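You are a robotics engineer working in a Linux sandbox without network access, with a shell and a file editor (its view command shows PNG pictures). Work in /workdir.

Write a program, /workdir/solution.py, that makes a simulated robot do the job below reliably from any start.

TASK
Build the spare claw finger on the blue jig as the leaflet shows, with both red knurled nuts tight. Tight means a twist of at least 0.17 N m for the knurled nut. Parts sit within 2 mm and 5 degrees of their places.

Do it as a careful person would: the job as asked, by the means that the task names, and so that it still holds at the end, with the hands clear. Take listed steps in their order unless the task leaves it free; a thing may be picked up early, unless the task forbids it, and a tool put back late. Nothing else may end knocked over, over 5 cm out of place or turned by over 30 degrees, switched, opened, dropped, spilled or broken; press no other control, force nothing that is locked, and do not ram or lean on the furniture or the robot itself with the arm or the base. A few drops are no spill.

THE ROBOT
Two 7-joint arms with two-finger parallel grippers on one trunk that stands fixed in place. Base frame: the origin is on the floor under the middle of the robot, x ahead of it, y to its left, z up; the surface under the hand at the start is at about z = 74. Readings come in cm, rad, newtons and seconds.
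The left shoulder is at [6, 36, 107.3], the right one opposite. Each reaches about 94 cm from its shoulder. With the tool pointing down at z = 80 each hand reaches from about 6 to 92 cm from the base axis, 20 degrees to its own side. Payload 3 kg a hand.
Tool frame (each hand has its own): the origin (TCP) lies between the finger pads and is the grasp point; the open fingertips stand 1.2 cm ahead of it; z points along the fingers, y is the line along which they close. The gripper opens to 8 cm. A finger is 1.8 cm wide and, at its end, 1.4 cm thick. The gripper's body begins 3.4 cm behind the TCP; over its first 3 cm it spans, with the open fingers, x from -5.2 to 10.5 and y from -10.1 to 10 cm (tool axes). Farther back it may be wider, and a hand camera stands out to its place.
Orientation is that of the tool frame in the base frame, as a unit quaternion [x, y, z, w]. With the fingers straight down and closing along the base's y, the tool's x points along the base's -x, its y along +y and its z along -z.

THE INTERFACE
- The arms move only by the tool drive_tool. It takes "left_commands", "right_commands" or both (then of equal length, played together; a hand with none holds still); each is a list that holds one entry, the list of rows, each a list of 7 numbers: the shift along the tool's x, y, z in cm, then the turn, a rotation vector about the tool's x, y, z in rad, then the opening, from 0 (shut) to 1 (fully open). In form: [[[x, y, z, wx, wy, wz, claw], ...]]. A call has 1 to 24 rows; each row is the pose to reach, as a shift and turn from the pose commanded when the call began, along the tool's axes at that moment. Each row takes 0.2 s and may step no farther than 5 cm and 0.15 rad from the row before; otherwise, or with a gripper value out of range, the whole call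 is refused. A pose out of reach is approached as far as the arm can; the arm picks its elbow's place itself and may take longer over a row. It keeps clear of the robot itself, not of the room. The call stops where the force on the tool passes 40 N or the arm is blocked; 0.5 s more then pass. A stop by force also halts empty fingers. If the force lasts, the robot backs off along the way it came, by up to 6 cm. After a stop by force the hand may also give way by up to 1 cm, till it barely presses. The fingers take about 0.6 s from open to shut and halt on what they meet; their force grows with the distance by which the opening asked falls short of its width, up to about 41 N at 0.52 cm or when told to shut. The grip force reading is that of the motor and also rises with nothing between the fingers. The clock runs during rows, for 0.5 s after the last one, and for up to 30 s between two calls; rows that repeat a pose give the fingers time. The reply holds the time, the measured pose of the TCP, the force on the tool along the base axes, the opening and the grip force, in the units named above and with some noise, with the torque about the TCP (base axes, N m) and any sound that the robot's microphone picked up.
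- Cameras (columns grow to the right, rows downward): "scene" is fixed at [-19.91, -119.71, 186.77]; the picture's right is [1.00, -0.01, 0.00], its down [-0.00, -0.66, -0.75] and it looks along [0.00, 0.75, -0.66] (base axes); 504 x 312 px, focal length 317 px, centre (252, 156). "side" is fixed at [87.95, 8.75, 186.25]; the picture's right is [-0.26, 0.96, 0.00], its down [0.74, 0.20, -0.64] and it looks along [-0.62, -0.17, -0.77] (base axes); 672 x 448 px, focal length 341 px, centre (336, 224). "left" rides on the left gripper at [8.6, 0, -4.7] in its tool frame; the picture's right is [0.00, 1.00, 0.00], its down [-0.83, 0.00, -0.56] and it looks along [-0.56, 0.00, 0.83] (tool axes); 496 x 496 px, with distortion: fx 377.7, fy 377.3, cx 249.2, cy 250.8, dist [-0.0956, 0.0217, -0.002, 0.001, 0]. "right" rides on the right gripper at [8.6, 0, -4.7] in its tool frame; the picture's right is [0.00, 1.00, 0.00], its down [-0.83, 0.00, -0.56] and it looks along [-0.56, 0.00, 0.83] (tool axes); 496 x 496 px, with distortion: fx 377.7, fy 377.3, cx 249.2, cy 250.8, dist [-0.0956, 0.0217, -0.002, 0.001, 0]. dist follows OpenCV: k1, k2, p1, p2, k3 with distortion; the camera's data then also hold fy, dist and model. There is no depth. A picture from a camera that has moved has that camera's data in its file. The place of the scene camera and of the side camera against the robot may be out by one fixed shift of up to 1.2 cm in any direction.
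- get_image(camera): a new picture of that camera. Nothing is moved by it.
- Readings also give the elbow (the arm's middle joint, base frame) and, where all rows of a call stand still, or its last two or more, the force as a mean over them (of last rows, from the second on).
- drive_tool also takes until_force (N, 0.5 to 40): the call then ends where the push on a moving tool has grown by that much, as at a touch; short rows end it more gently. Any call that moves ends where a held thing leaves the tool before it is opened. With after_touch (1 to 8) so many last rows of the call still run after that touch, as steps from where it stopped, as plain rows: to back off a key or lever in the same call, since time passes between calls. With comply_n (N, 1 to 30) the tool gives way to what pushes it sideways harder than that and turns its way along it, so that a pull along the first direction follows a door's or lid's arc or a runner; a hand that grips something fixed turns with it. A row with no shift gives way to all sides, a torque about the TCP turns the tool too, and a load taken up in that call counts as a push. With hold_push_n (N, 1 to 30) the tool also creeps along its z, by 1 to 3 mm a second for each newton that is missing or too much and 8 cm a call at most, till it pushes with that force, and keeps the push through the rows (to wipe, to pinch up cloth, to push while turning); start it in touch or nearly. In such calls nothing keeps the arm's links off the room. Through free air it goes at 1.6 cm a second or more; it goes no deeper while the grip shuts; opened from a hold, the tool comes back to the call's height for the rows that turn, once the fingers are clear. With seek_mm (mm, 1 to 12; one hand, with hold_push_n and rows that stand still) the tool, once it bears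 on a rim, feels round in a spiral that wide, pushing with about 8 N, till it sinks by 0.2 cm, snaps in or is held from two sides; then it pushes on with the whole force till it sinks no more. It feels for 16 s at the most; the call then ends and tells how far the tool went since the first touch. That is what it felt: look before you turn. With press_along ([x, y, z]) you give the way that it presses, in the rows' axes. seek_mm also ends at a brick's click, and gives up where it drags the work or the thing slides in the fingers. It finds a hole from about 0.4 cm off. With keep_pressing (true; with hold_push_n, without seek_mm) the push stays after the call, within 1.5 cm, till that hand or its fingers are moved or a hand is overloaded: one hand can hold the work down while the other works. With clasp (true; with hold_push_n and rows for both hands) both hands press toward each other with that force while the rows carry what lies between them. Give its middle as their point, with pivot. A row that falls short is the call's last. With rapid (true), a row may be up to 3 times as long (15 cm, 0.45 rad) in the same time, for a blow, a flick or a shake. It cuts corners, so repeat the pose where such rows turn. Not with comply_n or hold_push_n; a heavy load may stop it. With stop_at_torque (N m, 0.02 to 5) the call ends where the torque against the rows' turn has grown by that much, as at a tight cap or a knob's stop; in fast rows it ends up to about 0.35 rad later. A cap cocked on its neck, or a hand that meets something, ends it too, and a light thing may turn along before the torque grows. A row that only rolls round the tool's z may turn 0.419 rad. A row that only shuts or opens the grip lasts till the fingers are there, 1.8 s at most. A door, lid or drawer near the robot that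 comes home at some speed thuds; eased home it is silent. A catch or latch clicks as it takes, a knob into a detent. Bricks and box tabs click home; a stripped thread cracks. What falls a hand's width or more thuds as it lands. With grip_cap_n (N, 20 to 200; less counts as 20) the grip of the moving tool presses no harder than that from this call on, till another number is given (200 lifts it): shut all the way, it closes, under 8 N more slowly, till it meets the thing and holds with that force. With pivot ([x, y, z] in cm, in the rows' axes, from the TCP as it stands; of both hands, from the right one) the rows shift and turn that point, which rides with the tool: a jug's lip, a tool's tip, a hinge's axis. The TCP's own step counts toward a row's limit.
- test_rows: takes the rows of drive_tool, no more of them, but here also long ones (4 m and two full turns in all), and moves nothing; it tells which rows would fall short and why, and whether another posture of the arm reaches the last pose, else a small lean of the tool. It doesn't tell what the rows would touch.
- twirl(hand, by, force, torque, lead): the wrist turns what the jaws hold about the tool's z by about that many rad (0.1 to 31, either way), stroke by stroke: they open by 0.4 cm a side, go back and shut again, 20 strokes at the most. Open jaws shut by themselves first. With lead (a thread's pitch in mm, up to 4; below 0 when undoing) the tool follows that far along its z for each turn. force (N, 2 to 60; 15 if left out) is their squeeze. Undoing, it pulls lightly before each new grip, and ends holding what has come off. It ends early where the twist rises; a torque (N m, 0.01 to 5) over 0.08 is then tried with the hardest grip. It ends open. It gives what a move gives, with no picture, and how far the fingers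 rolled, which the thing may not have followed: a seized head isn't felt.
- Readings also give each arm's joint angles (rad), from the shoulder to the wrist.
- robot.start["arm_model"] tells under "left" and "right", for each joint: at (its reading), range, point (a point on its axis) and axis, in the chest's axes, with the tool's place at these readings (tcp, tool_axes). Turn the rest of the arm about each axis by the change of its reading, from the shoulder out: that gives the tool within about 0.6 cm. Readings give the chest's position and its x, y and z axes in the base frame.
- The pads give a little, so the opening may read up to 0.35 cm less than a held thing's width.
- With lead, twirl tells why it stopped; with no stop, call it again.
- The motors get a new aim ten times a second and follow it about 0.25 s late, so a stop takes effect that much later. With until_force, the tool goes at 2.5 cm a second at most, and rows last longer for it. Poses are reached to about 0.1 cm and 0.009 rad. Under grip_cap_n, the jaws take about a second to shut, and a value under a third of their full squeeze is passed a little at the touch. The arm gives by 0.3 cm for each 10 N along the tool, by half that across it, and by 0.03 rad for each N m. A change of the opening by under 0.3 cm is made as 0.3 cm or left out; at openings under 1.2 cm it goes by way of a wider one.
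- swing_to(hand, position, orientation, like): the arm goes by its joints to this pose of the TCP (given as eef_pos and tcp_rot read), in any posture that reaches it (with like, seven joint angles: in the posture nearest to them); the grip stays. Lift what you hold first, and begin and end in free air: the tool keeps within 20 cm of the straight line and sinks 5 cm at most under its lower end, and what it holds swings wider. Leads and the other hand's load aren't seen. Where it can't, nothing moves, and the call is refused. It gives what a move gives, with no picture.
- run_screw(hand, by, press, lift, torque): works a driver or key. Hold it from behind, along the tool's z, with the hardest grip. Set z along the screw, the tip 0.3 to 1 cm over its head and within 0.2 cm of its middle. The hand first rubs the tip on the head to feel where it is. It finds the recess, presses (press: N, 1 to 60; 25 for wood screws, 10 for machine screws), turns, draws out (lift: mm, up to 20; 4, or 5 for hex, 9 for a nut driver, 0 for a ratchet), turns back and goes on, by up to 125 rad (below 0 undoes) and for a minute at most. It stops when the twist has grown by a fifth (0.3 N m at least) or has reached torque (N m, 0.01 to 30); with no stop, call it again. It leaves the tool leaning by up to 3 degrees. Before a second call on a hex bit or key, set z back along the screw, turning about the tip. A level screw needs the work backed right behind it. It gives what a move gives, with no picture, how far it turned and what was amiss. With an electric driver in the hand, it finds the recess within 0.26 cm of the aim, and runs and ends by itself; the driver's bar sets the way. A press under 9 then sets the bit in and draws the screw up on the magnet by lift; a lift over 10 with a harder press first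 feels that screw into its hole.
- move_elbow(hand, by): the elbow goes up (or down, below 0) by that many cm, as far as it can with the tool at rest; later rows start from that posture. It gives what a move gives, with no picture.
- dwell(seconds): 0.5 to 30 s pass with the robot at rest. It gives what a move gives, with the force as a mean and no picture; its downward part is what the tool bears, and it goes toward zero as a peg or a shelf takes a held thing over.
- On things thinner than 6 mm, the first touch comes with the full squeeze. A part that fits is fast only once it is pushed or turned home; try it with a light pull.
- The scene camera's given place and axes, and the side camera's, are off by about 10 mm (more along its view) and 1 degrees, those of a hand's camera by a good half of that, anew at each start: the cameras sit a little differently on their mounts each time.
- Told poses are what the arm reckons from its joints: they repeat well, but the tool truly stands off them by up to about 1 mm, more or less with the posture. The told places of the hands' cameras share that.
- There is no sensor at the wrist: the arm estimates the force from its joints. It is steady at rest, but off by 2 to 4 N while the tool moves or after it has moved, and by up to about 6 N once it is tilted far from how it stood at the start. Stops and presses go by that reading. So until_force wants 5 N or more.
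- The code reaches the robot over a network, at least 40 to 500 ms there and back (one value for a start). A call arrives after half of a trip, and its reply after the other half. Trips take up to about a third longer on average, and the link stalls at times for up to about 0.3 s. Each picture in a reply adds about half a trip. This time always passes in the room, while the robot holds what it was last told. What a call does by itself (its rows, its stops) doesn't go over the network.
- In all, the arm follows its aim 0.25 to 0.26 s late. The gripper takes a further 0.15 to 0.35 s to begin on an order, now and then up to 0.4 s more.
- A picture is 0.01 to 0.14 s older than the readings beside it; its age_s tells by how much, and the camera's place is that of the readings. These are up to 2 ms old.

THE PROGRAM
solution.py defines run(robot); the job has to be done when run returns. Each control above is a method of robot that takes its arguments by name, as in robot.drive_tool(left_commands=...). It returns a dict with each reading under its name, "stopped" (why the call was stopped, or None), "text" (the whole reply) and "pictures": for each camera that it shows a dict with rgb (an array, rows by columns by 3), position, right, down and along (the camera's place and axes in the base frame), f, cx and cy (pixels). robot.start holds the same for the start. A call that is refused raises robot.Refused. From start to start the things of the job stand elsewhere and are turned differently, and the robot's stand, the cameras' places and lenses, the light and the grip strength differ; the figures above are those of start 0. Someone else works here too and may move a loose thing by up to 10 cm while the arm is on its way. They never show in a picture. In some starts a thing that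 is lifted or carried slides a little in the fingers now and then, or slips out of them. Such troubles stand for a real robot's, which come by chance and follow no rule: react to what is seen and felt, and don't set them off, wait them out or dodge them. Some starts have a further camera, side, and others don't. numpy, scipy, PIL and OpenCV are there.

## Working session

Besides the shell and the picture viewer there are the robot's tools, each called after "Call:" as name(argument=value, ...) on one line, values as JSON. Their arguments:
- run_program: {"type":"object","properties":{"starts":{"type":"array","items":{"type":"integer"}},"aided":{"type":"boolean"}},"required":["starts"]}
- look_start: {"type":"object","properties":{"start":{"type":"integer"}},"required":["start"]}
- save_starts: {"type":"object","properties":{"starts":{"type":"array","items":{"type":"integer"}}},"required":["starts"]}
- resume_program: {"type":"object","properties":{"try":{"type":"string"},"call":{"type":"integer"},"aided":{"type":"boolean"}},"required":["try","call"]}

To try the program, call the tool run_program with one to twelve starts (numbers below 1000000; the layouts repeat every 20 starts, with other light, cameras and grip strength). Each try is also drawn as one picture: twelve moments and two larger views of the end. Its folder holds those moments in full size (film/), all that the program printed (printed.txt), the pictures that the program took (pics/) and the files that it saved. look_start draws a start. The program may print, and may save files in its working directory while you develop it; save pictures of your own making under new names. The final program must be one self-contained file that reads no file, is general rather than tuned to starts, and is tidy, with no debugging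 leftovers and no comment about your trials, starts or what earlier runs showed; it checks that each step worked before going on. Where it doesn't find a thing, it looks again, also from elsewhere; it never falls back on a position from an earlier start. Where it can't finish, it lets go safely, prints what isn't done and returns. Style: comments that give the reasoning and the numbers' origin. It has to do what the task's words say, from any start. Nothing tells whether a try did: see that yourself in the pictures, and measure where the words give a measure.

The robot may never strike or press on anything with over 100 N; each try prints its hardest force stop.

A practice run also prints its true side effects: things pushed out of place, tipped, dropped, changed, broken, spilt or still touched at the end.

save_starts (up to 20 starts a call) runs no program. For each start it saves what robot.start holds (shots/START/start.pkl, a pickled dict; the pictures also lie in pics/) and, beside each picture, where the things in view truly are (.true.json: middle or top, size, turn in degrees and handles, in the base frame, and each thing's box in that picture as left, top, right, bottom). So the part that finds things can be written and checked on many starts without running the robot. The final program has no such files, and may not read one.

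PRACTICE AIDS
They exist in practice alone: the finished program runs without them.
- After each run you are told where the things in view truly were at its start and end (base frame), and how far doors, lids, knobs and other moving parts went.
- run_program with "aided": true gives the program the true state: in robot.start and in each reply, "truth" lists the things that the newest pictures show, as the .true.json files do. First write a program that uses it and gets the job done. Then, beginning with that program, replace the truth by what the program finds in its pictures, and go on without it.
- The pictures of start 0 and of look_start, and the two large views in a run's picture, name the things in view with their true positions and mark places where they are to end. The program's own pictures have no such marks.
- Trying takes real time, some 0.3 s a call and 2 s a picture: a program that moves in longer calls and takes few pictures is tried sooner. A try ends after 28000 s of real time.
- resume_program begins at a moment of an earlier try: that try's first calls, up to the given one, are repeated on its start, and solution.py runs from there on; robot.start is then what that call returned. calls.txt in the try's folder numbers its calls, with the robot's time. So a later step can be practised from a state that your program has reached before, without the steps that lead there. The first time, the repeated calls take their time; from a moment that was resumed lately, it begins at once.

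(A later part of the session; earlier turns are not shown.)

View /tmp/m_right0.png

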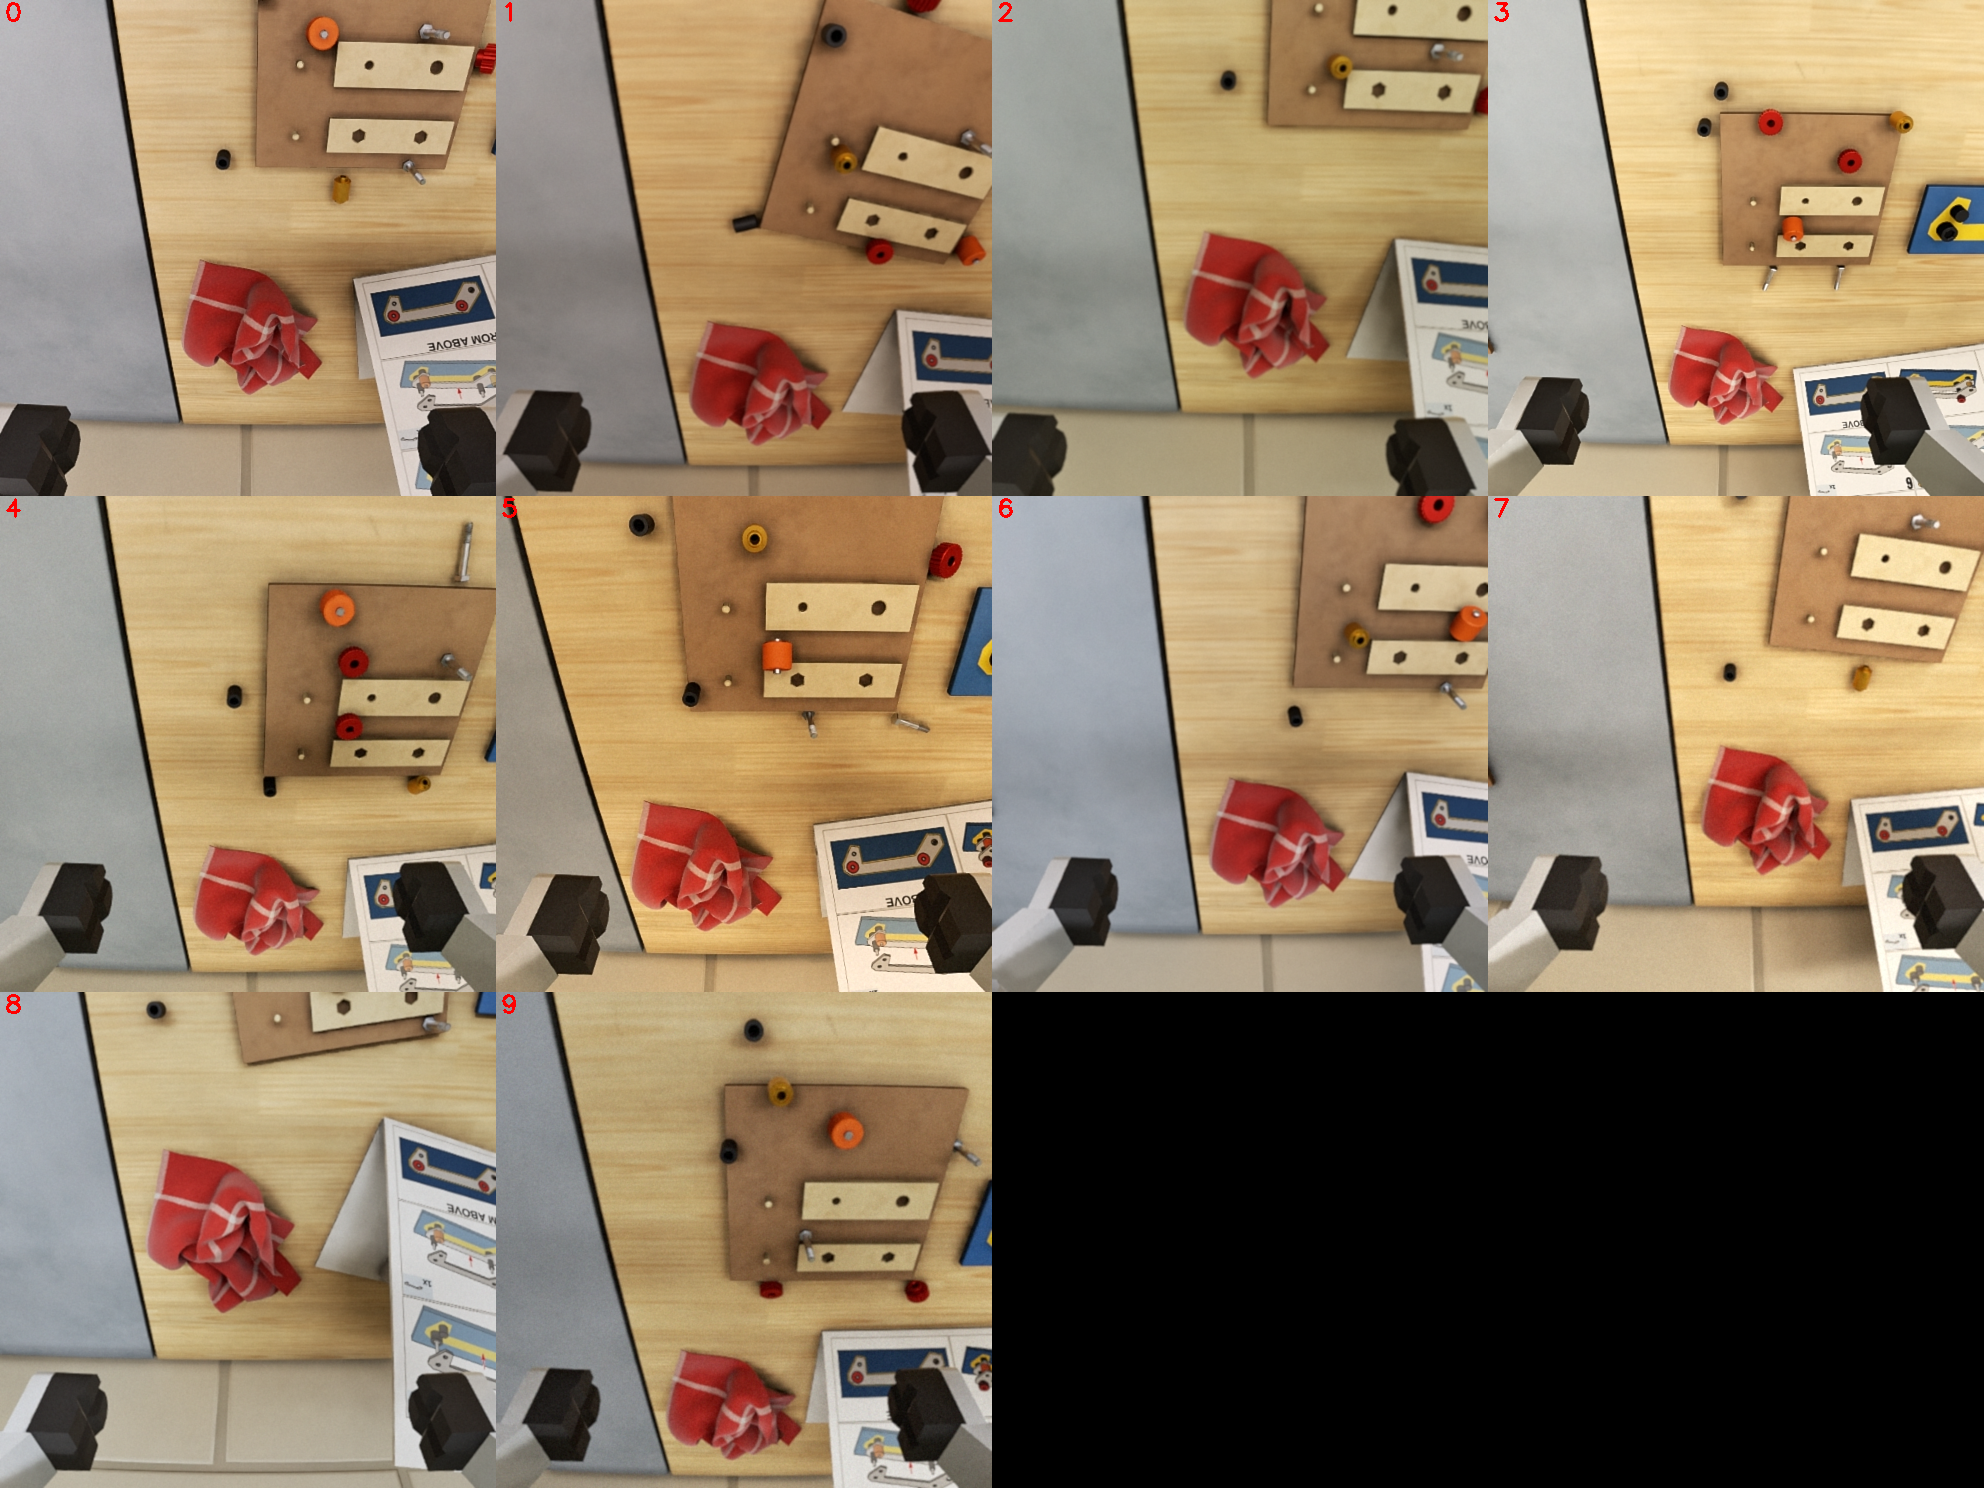

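View /tmp/m_left0.png

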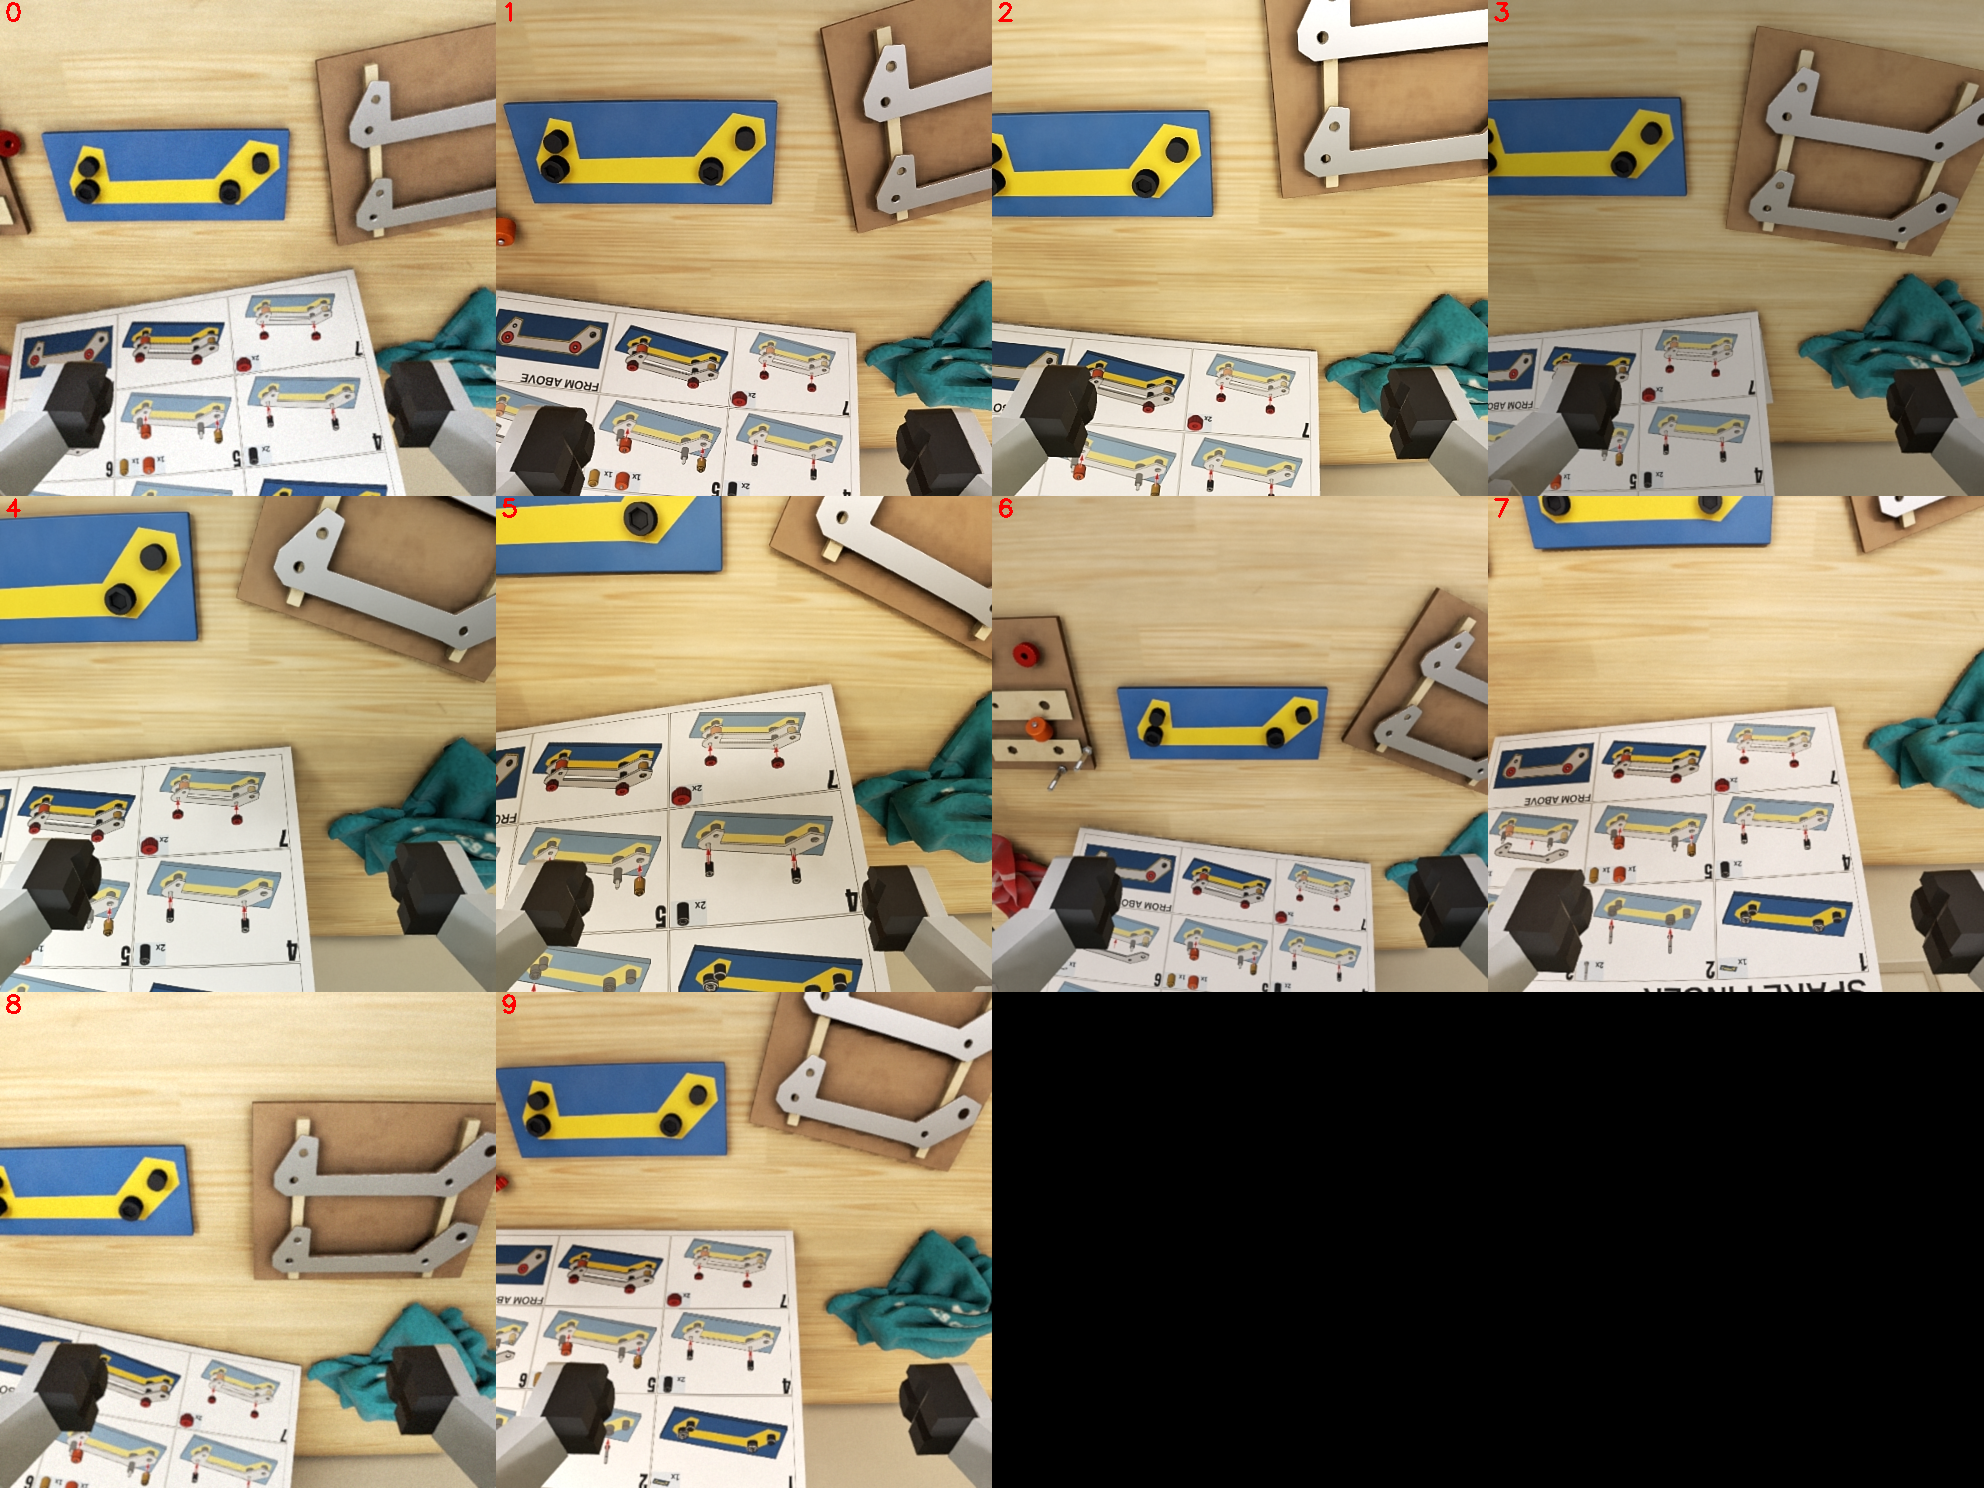

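```bash
cd /workdir; mkdir -p dev; cat > dev/base0.py <<'E'
import numpy as np, cv2, pickle, time
from scipy.spatial.transform import Rotation as Rot
DOWN=np.diag([-1.,1,-1])
def Rz(a): return Rot.from_rotvec([0,0,a]).as_matrix()
def Ry(a): return Rot.from_rotvec([0,a,0]).as_matrix()
def Rx(a): return Rot.from_rotvec([a,0,0]).as_matrix()
class Arm:
    def __init__(s,robot,side):
        s.r=robot;s.side=side;s.last=robot.start
        s.p=np.array(robot.start[side+'_eef_pos'],float);s.R=Rot.from_quat(robot.start[side+'_tcp_rot']).as_matrix();s.g=1.0
    def move(s,p=None,R=None,g=None,step=4.,**kw):
        p=s.p if p is None else np.array(p,float);R=s.R if R is None else R
        if g is not None: s.g=g
        d=s.R.T@(p-s.p);w=Rot.from_matrix(s.R.T@R).as_rotvec()
        n=int(max(1,np.ceil(np.linalg.norm(d)/step),np.ceil(np.linalg.norm(w)/0.14)))
        rows=[[*map(float,d*(i+1)/n),*map(float,w*(i+1)/n),s.g] for i in range(n)]
        rows+= [rows[-1]]*kw.pop('hold',2)
        t=time.time()
        s.last=s.r.drive_tool(**{s.side+'_commands':[rows]},**kw)
        s.p,s.R=p,R
        print(s.side,'move',p.round(2),'->',s.last[s.side+'_eef_pos'],s.last['stopped'],list(s.last['pictures']),s.last['t'])
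        return s.last
    def look(s):
        r=s.r.get_image(camera=s.side)
        return r
E
cat dev/base0.py > solution.py; cat >> solution.py <<'E'
import os,sys
def run(robot):
    print(os.getcwd(),os.listdir('.'),sys.version)
    print([m for m in dir(robot) if not m.startswith('_')])
    print(robot.start.get('truth'))
    L=Arm(robot,'left');R=Arm(robot,'right')
    r=L.move([58,-2,104],Ry(-0.65)@DOWN)
    print(r['text'])
    r=L.look(); print(r['text'], r.keys())
    L.move([66,-8,101],Ry(-0.5)@DOWN);L.look()
    L.move([66,8,101],Ry(-0.5)@DOWN);L.look()
    L.move([64,8,90],Ry(-0.5)@DOWN);L.look()
    L.move([64,-8,90],Ry(-0.5)@DOWN);L.look()
    L.move([50,-3,95],DOWN);
    L.move([55,-3,86],Ry(0.595)@DOWN);L.look()
    L.move([53,-9,80],DOWN);L.look()
    L.move([53,4,80],DOWN);L.look()
    L.move([53,22,92],Ry(0.595)@DOWN);L.look()
    R.move([55,-27,92],Ry(0.595)@DOWN);R.look()
    R.move([47,-25,82],DOWN);R.look()
    R.move([59,-25,82],DOWN);R.look()
E
```

```text
(no output)
```

Call:
run_program(starts=[0], aided=true)

```text
start 0: the program ran to its end; ended at 26 s after 25 calls; force stops 0; side effects: none; picture: runs/002_start0/film.png
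truly, at the start (base frame, cm): hex bolt middle [47.9, -23.3, 77.1], turned 118.0 degrees; finger plate middle [45.5, 21.9, 76.3], turned -77.0 degrees; black spacer middle [58.8, -39.5, 75.0], turned -78.0 degrees; hex bolt middle [59.1, -22.3, 77.1], turned -26.0 degrees; finger plate middle [53.7, 23.7, 76.3], turned -77.0 degrees; black spacer middle [45.4, -36.3, 76.1], turned 79.0 degrees; pivot bushing middle [61.8, -28.1, 74.8], turned 90.0 degrees; grip roller middle [48.2, -31.7, 76.4], turned -8.0 degrees; knurled nut middle [41.8, -23.3, 75.8], turned -43.0 degrees; knurled nut middle [49.7, -17.6, 75.1], turned -14.0 degrees; finger jig middle [53.5, -3.0, 75.2], turned -90.0 degrees; bolt board middle [50.5, -27.5, 75.1], turned -90.0 degrees; plate board middle [49.8, 22.4, 75.0], turned -77.0 degrees; claw finger leaflet middle [78.2, -2.6, 87.3], turned -78.0 degrees; towel middle [81.2, -36.3, 76.4], its own corners [[86.3, -37.2, 74.1], [89.1, -29.0, 76.4], [85.7, -29.7, 76.6], [70.8, -42.6, 74.1]], 22% lying open
truly, at the end (base frame, cm): finger plate middle [45.5, 21.9, 76.3], turned -77.0 degrees; hex bolt middle [59.1, -22.3, 77.1], turned -26.0 degrees; finger plate middle [53.7, 23.7, 76.3], turned -77.0 degrees; pivot bushing middle [61.8, -28.1, 74.8], turned 90.0 degrees; grip roller middle [48.2, -31.7, 76.4], turned -8.0 degrees; knurled nut middle [41.8, -23.3, 75.8], turned -43.0 degrees; knurled nut middle [49.7, -17.6, 75.1], turned -14.0 degrees; bolt board middle [50.5, -27.5, 75.1], turned -90.0 degrees; plate board middle [49.8, 22.4, 75.0], turned -77.0 degrees; finger jig middle [53.5, -3.0, 75.2], turned -90.0 degrees; towel middle [81.2, -36.3, 76.4], its own corners [[86.3, -37.2, 74.1], [89.1, -29.0, 76.4], [85.7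, -29.7, 76.6], [70.8, -42.6, 74.1]], 22% lying open; claw finger leaflet middle [78.2, -2.6, 87.3], turned -78.0 degrees; team t-shirt middle [78.5, 35.8, 76.6], its own corners (two of the hem, then the upper outer ends) [[84.0, 38.1, 74.6], [81.4, 33.4, 74.2], [77.6, 39.2, 74.1], [78.7, 21.2, 74.7]], the middle of its top edge [74.5, 32.0, 74.2], 20% lying open; folded team t-shirt middle [49.0, 52.7, 77.1], turned -89.0 degrees; folded team t-shirt middle [49.8, 53.2, 75.0], turned -91.0 degrees
], 'size': [22.0, 9.0, 2.4], 'yaw': -90.0, 'tilt': 0, 'foot_top_z': [74.0, 76.4]}, {'name': 'bolt board', 'centre': [50.5, -27.5, 75.1], 'size': [18.0, 18.0, 2.3], 'yaw': -90.0, 'tilt': 0, 'foot_top_z': [74.0, 76.3]}, {'name': 'plate board', 'centre': [49.8, 22.4, 75.0], 'size': [22.0, 18.0, 2.1], 'yaw': -77.0, 'tilt': 0, 'foot_top_z': [74.0, 76.1]}, {'name': 'claw finger leaflet', 'centre': [78.2, -2.6, 87.3], 'size': [42.0, 19.3, 26.5], 'yaw': -78.0, 'tilt': 0, 'foot_top_z': [74.0, 100.5]}, {'name': 'towel', 'centre': [81.2, -36.3, 76.4], 'corners': [[70.8, -42.6, 74.1], [79.5, -45.0, 76.4], [90.9, -37.1, 77.5], [87.9, -27.0, 74.1]], 'top_z': 81.4, 'own_corners': [[86.3, -37.2, 74.1], [89.1, -29.0, 76.4], [85.7, -29.7, 76.6], [70.8, -42.6, 74.1]], 'lies_open': 0.22}]
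left move [ 58.  -2. 104.] -> [58.02, -2.02, 103.99] None [] 2.0
t: 2.0
left_eef_pos: [58.02, -2.02, 103.99]
left_tcp_rot: [0.0, 0.948, 0.001, 0.319]
left_contact_force: [-0.4, 1.2, -0.9]
left_mean force: [-0.15, 0.73, -0.58]
left_moment: [0.34, -0.19, -0.07]
left_width: 7.99
left_finger_force: 0.0
left_joint angles: [0.567, 0.159, 0.096, 2.096, -0.887, 0.52, 1.365]
left_elbow: [16.58, 28.29, 137.2]
right_eef_pos: [54.22, -37.01, 104.96]
right_tcp_rot: [0.0, 1.0, 0.0, 0.0]
right_contact_force: [0.6, 1.6, 0.0]
right_mean force: [0.6, 1.14, 0.17]
right_moment: [-0.13, 0.11, -0.03]
right_width: 7.99
right_finger_force: 0.0
right_joint angles: [-0.03, -0.169, 0.009, 2.321, 0.002, 0.99, -0.021]
right_elbow: [8.79, -36.01, 139.8]
left joints allow a turn about the tool's z of: [5.061, -0.698]
chest position: [-0.01, -0.01, 107.3]
chest axes: [[1.0, 0.0, 0.0], [0.0, 1.0, 0.0], [0.0, 0.0, 1.0]]
taken dict_keys(['stopped', 'text', 'taken', 'truth', 'pictures'])
left move [ 66.  -8. 101.] -> [65.94, -8.03, 100.99] None [] 3.8
left move [ 66.   8. 101.] -> [65.95, 8.02, 100.94] None [] 5.7
left move [64.  8. 90.] -> [64.0, 8.0, 90.0] None [] 7.4
left move [64. -8. 90.] -> [64.01, -8.0, 90.03] None [] 9.3
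left move [50. -3. 95.] -> [49.93, -3.02, 94.98] None [] 11.3
left move [55. -3. 86.] -> [55.01, -2.97, 85.96] None [] 13.2
left move [53. -9. 80.] -> [53.01, -9.01, 80.0] None [] 15.4
left move [53.  4. 80.] -> [52.98, 4.01, 79.96] None [] 17.3
left move [53. 22. 92.] -> [52.95, 21.99, 91.99] None [] 19.6
right move [ 55. -27.  92.] -> [54.98, -26.94, 92.02] None [] 21.8
right move [ 47. -25.  82.] -> [46.99, -24.98, 82.0] None [] 23.9
right move [ 59. -25.  82.] -> [58.98, -25.01, 82.0] None [] 25.6
```

```bash
cd /workdir; ls -R runs/002_start0 | head -80; head -c 1500 runs/002_start0/printed.txt; cat runs/002_start0/calls.txt | head -8; ls runs
```

```text
runs/002_start0:
calls.txt
film
film.png
pics
printed.txt
solution.py

runs/002_start0/film:
00_0s.png
01_0s.png
02_6s.png
03_6s.png
04_11s.png
05_11s.png
06_17s.png
07_17s.png
08_24s.png
09_24s.png
10_26s.png
11_26s.png

runs/002_start0/pics:
000_left.json
000_left.png
000_right.json
000_right.png
000_scene.json
000_scene.png
000_side.json
000_side.png
002_left.json
002_left.png
004_left.json
004_left.png
007_left.json
007_left.png
009_left.json
009_left.png
011_left.json
011_left.png
015_left.json
015_left.png
017_left.json
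017_left.png
020_left.json
020_left.png
022_left.json
022_left.png
024_right.json
024_right.png
027_right.json
027_right.png
029_right.json
029_right.png
/workdir/runs/002_start0 ['.link', 'solution.py', 'printed.txt', 'pics'] 3.13.15 (main, Aug  5 2026, 12:25:43) [GCC 15.3.0]
['Refused', 'start']
[{'name': 'hex bolt', 'centre': [47.9, -23.3, 77.1], 'size': [1.0, 1.2, 4.0], 'yaw': 118.0, 'tilt': 0, 'foot_top_z': [75.1, 79.1]}, {'name': 'finger plate', 'centre': [45.5, 21.9, 76.3], 'size': [19.2, 5.8, 0.4], 'yaw': -77.0, 'tilt': 0, 'foot_top_z': [76.1, 76.5]}, {'name': 'black spacer', 'centre': [58.8, -39.5, 75.0], 'size': [1.3, 1.3, 2.0], 'yaw': -78.0, 'tilt': 0, 'foot_top_z': [74.0, 76.0]}, {'name': 'hex bolt', 'centre': [59.1, -22.3, 77.1], 'size': [1.0, 1.2, 4.0], 'yaw': -26.0, 'tilt': 0, 'foot_top_z': [75.1, 79.1]}, {'name': 'finger plate', 'centre': [53.7, 23.7, 76.3], 'size': [19.2, 5.8, 0.4], 'yaw': -77.0, 'tilt': 0, 'foot_top_z': [76.1, 76.5]}, {'name': 'black spacer', 'centre': [45.4, -36.3, 76.1], 'size': [1.3, 1.3, 2.0], 'yaw': 79.0, 'tilt': 0, 'foot_top_z': [75.1, 77.1]}, {'name': 'pivot bushing', 'centre': [61.8, -28.1, 74.8], 'size': [1.6, 1.6, 2.7], 'yaw': 90.0, 'tilt': 90, 'foot_top_z': [73.7, 75.9]}, {'name': 'grip roller', 'centre': [48.2, -31.7, 76.4], 'size': [2.2, 2.2, 2.7], 'yaw': -8.0, 'tilt': 0, 'foot_top_z': [75.1, 77.8]}, {'name': 'knurled nut', 'centre': [41.8, -23.3, 75.8], 'size': [2.3, 2.3, 1.5], 'yaw': -43.0, 'tilt': 0, 'foot_top_z': [75.1, 76.6]}, {'name': 'knurled nut', 'centre': [49.7, -17.6, 75.1], 'size': [2.3, 2.3, 1.5], 'yaw': -14.0, 'tilt': 55, 'foot_top_z': [73.4, 76.7]}, {'name': 'finge1 2.0 s drive_tool
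2 2.1 s get_image
3 3.8 s drive_tool
4 3.8 s get_image
5 5.7 s drive_tool
6 5.8 s get_image
7 7.4 s drive_tool
8 7.5 s get_image
002_start0
```

View /workdir/runs/002_start0/film.png

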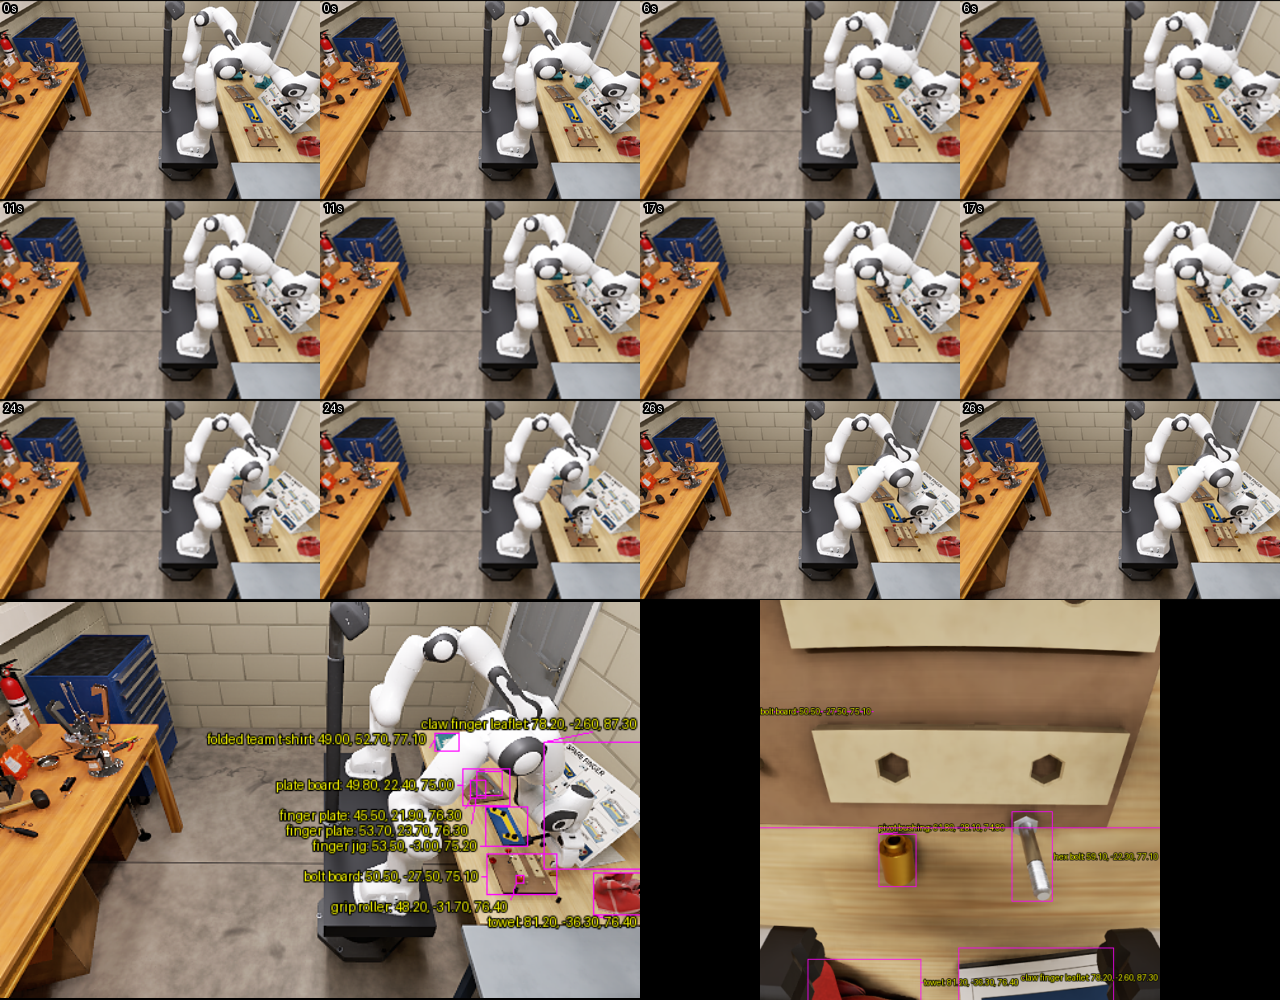

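```bash
cd /workdir; cat > dev/mont.py <<'E'
import sys,cv2,numpy as np,os
# usage: mont.py out cols scale flip files...
out,cols,sc,flip=sys.argv[1],int(sys.argv[2]),float(sys.argv[3]),int(sys.argv[4])
ims=[]
for f in sys.argv[5:]:
    im=cv2.imread(f)
    if flip: im=im[::-1,::-1].copy()
    im=cv2.resize(im,None,fx=sc,fy=sc,interpolation=cv2.INTER_CUBIC if sc>1 else cv2.INTER_AREA)
    cv2.putText(im,os.path.basename(f)[:-4],(3,14),0,0.5,(0,0,255),1)
    ims.append(im)
h=max(i.shape[0] for i in ims);w=max(i.shape[1] for i in ims)
ims=[cv2.copyMakeBorder(i,0,h-i.shape[0],0,w-i.shape[1],0) for i in ims]
while len(ims)%cols: ims.append(ims[0]*0)
cv2.imwrite(out,np.vstack([np.hstack(ims[i:i+cols]) for i in range(0,len(ims),cols)]))
E
cd runs/002_start0/pics; python3 ../../../dev/mont.py /tmp/a.png 2 1.8 1 007_left.png 004_left.png 009_left.png 011_left.png;  python3 ../../../dev/mont.py /tmp/b.png 3 1.3 0 015_left.png 017_left.png 020_left.png 022_left.png 024_right.png 027_right.png
```

```text
(no output)
```

View /tmp/a.png

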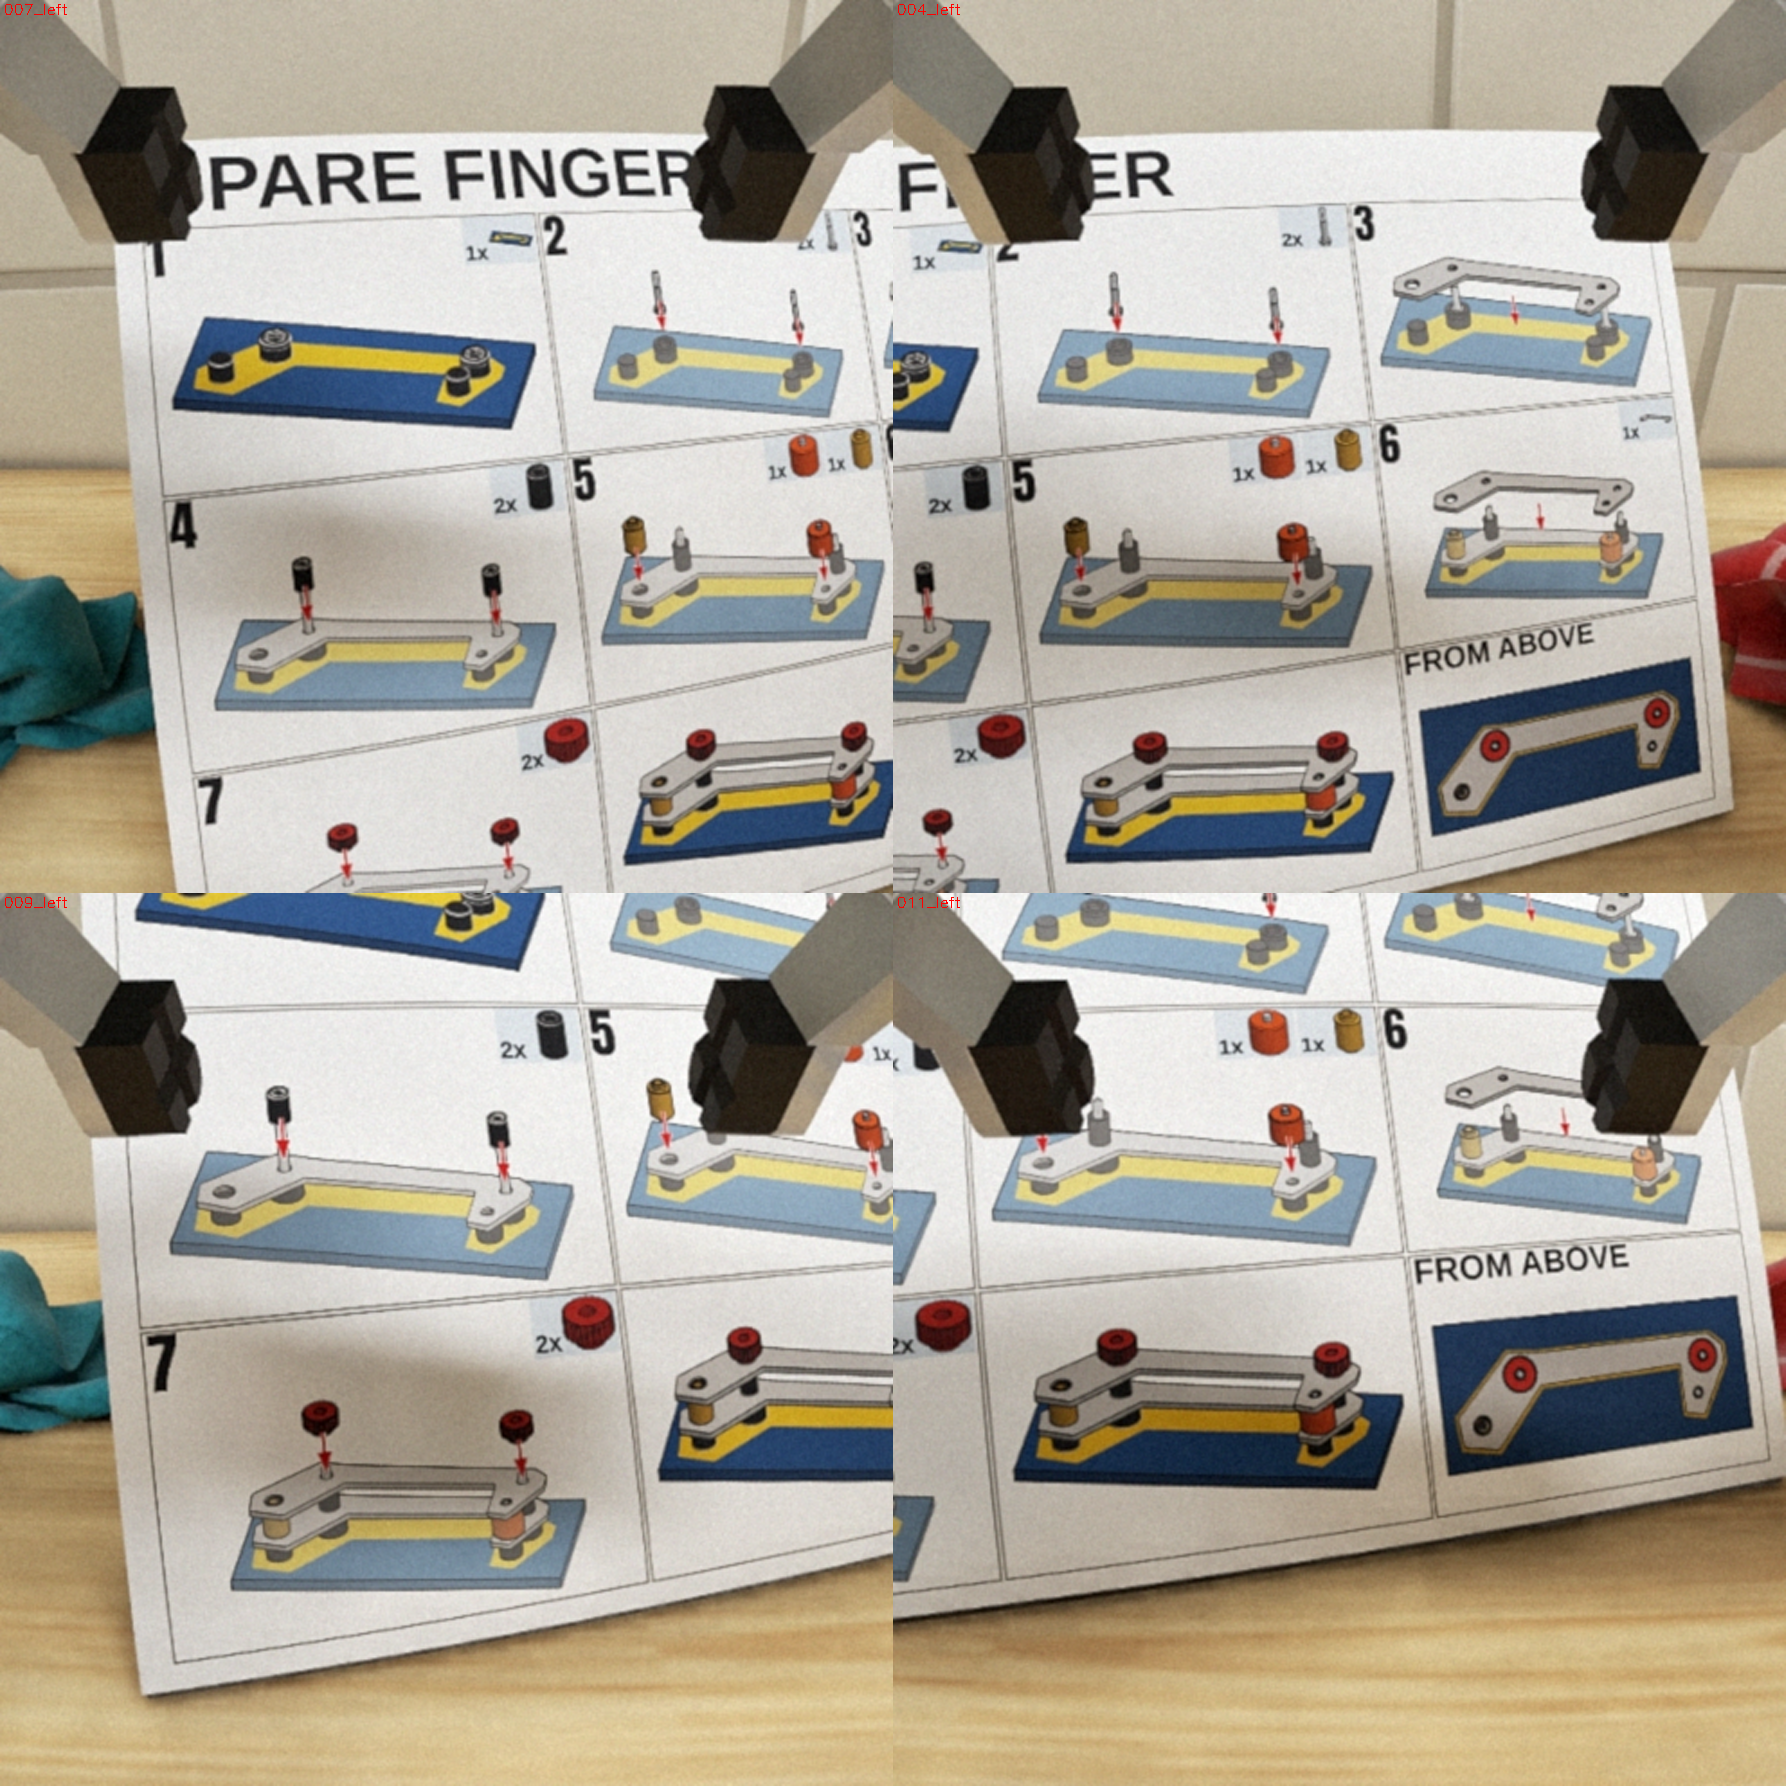

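View /tmp/b.png

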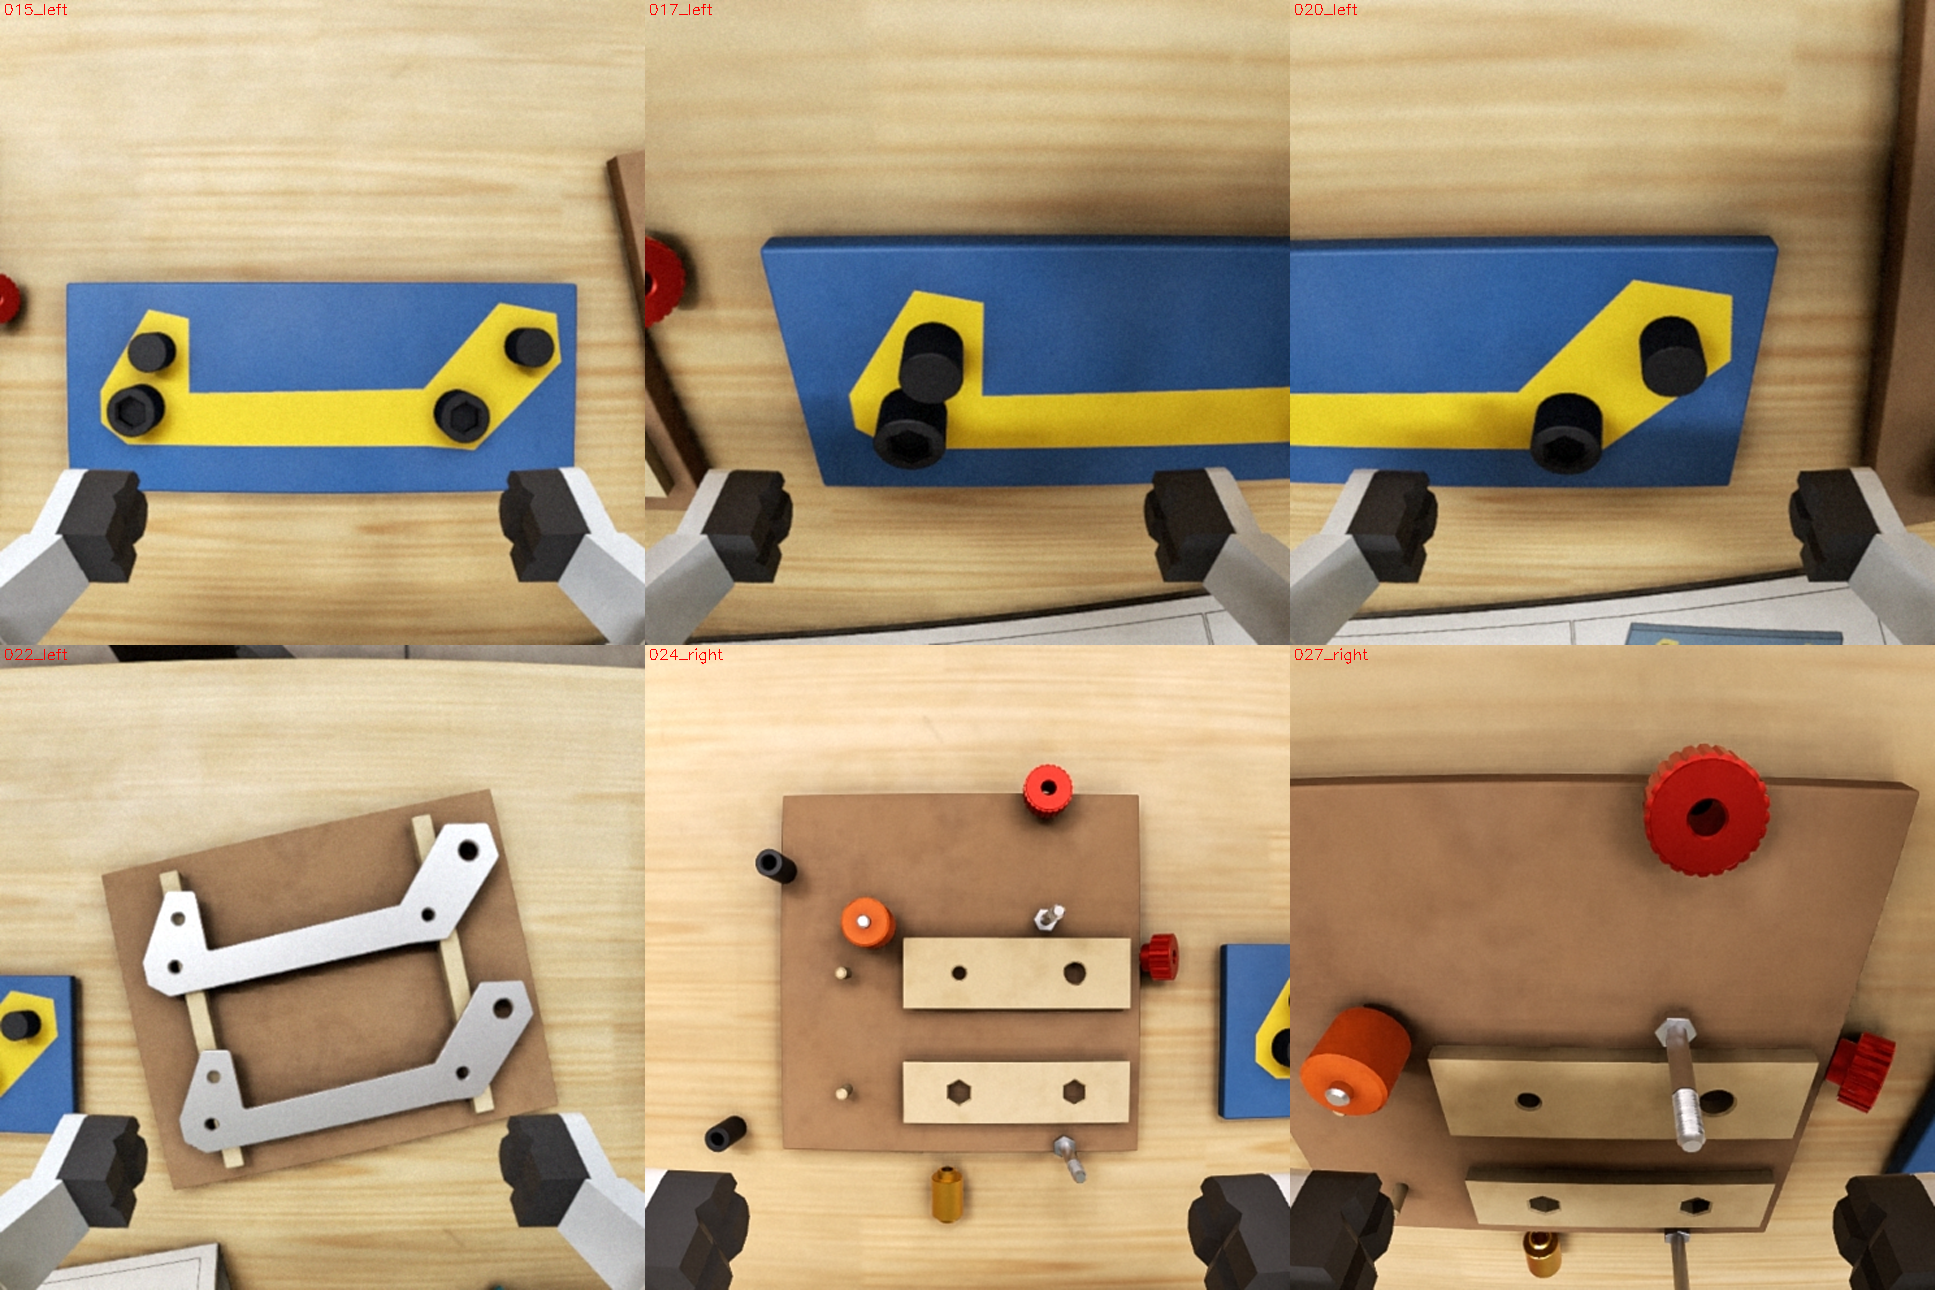

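```bash
cd /workdir; cat dev/base0.py > solution.py; cat >> solution.py <<'E'
CAMP=np.array([8.6,0,-4.7]); CAMR=np.array([[0,1,0],[-0.827,0,-0.562],[-0.562,0,0.827]]).T
def campose(c,target,downhint):
    a=np.array(target,float)-c;a/=np.linalg.norm(a)
    r=np.cross(downhint,a);r/=np.linalg.norm(r);d=np.cross(a,r)
    R=np.array([r,d,a]).T@CAMR.T
    R=Rot.from_matrix(R).as_matrix()
    return c-R@CAMP,R
def run(robot):
    L=Arm(robot,'left');R=Arm(robot,'right')
    L.move([48,22,102])
    T=np.array([50,-12,100.])
    R.move(T)
    # left camera looks along -y, upside down (fingers above)
    L.move([50,22,100],Rz(-np.pi/2)@DOWN)
    p,Rm=campose(np.array([50,18,104.]),T+[0,0,6],np.array([0,0,1.]))
    L.move(p,Rm);L.look()
    R.move(T,Rz(np.pi/2)@DOWN);L.look()
    R.move(T,Rz(np.pi/4)@DOWN);L.look()
    R.move(T,Rz(-np.pi/2)@DOWN);L.look()
    R.move(T,DOWN)
    p,Rm=campose(np.array([50,8,98.]),T+[0,0,0],np.array([0,0,1.]))
    L.move(p,Rm);L.look()
    R.move(T,Rz(np.pi/4)@DOWN);L.look()
    R.move(T,Rz(np.pi/2)@DOWN);L.look()
    R.move(T,g=0.2,hold=6);L.look();R.look()
    R.move(T,g=0.0,hold=6);L.look();R.look()
    R.move(T,Rx(1.0)@DOWN,g=1);L.look()
E
```

```text
(no output)
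```

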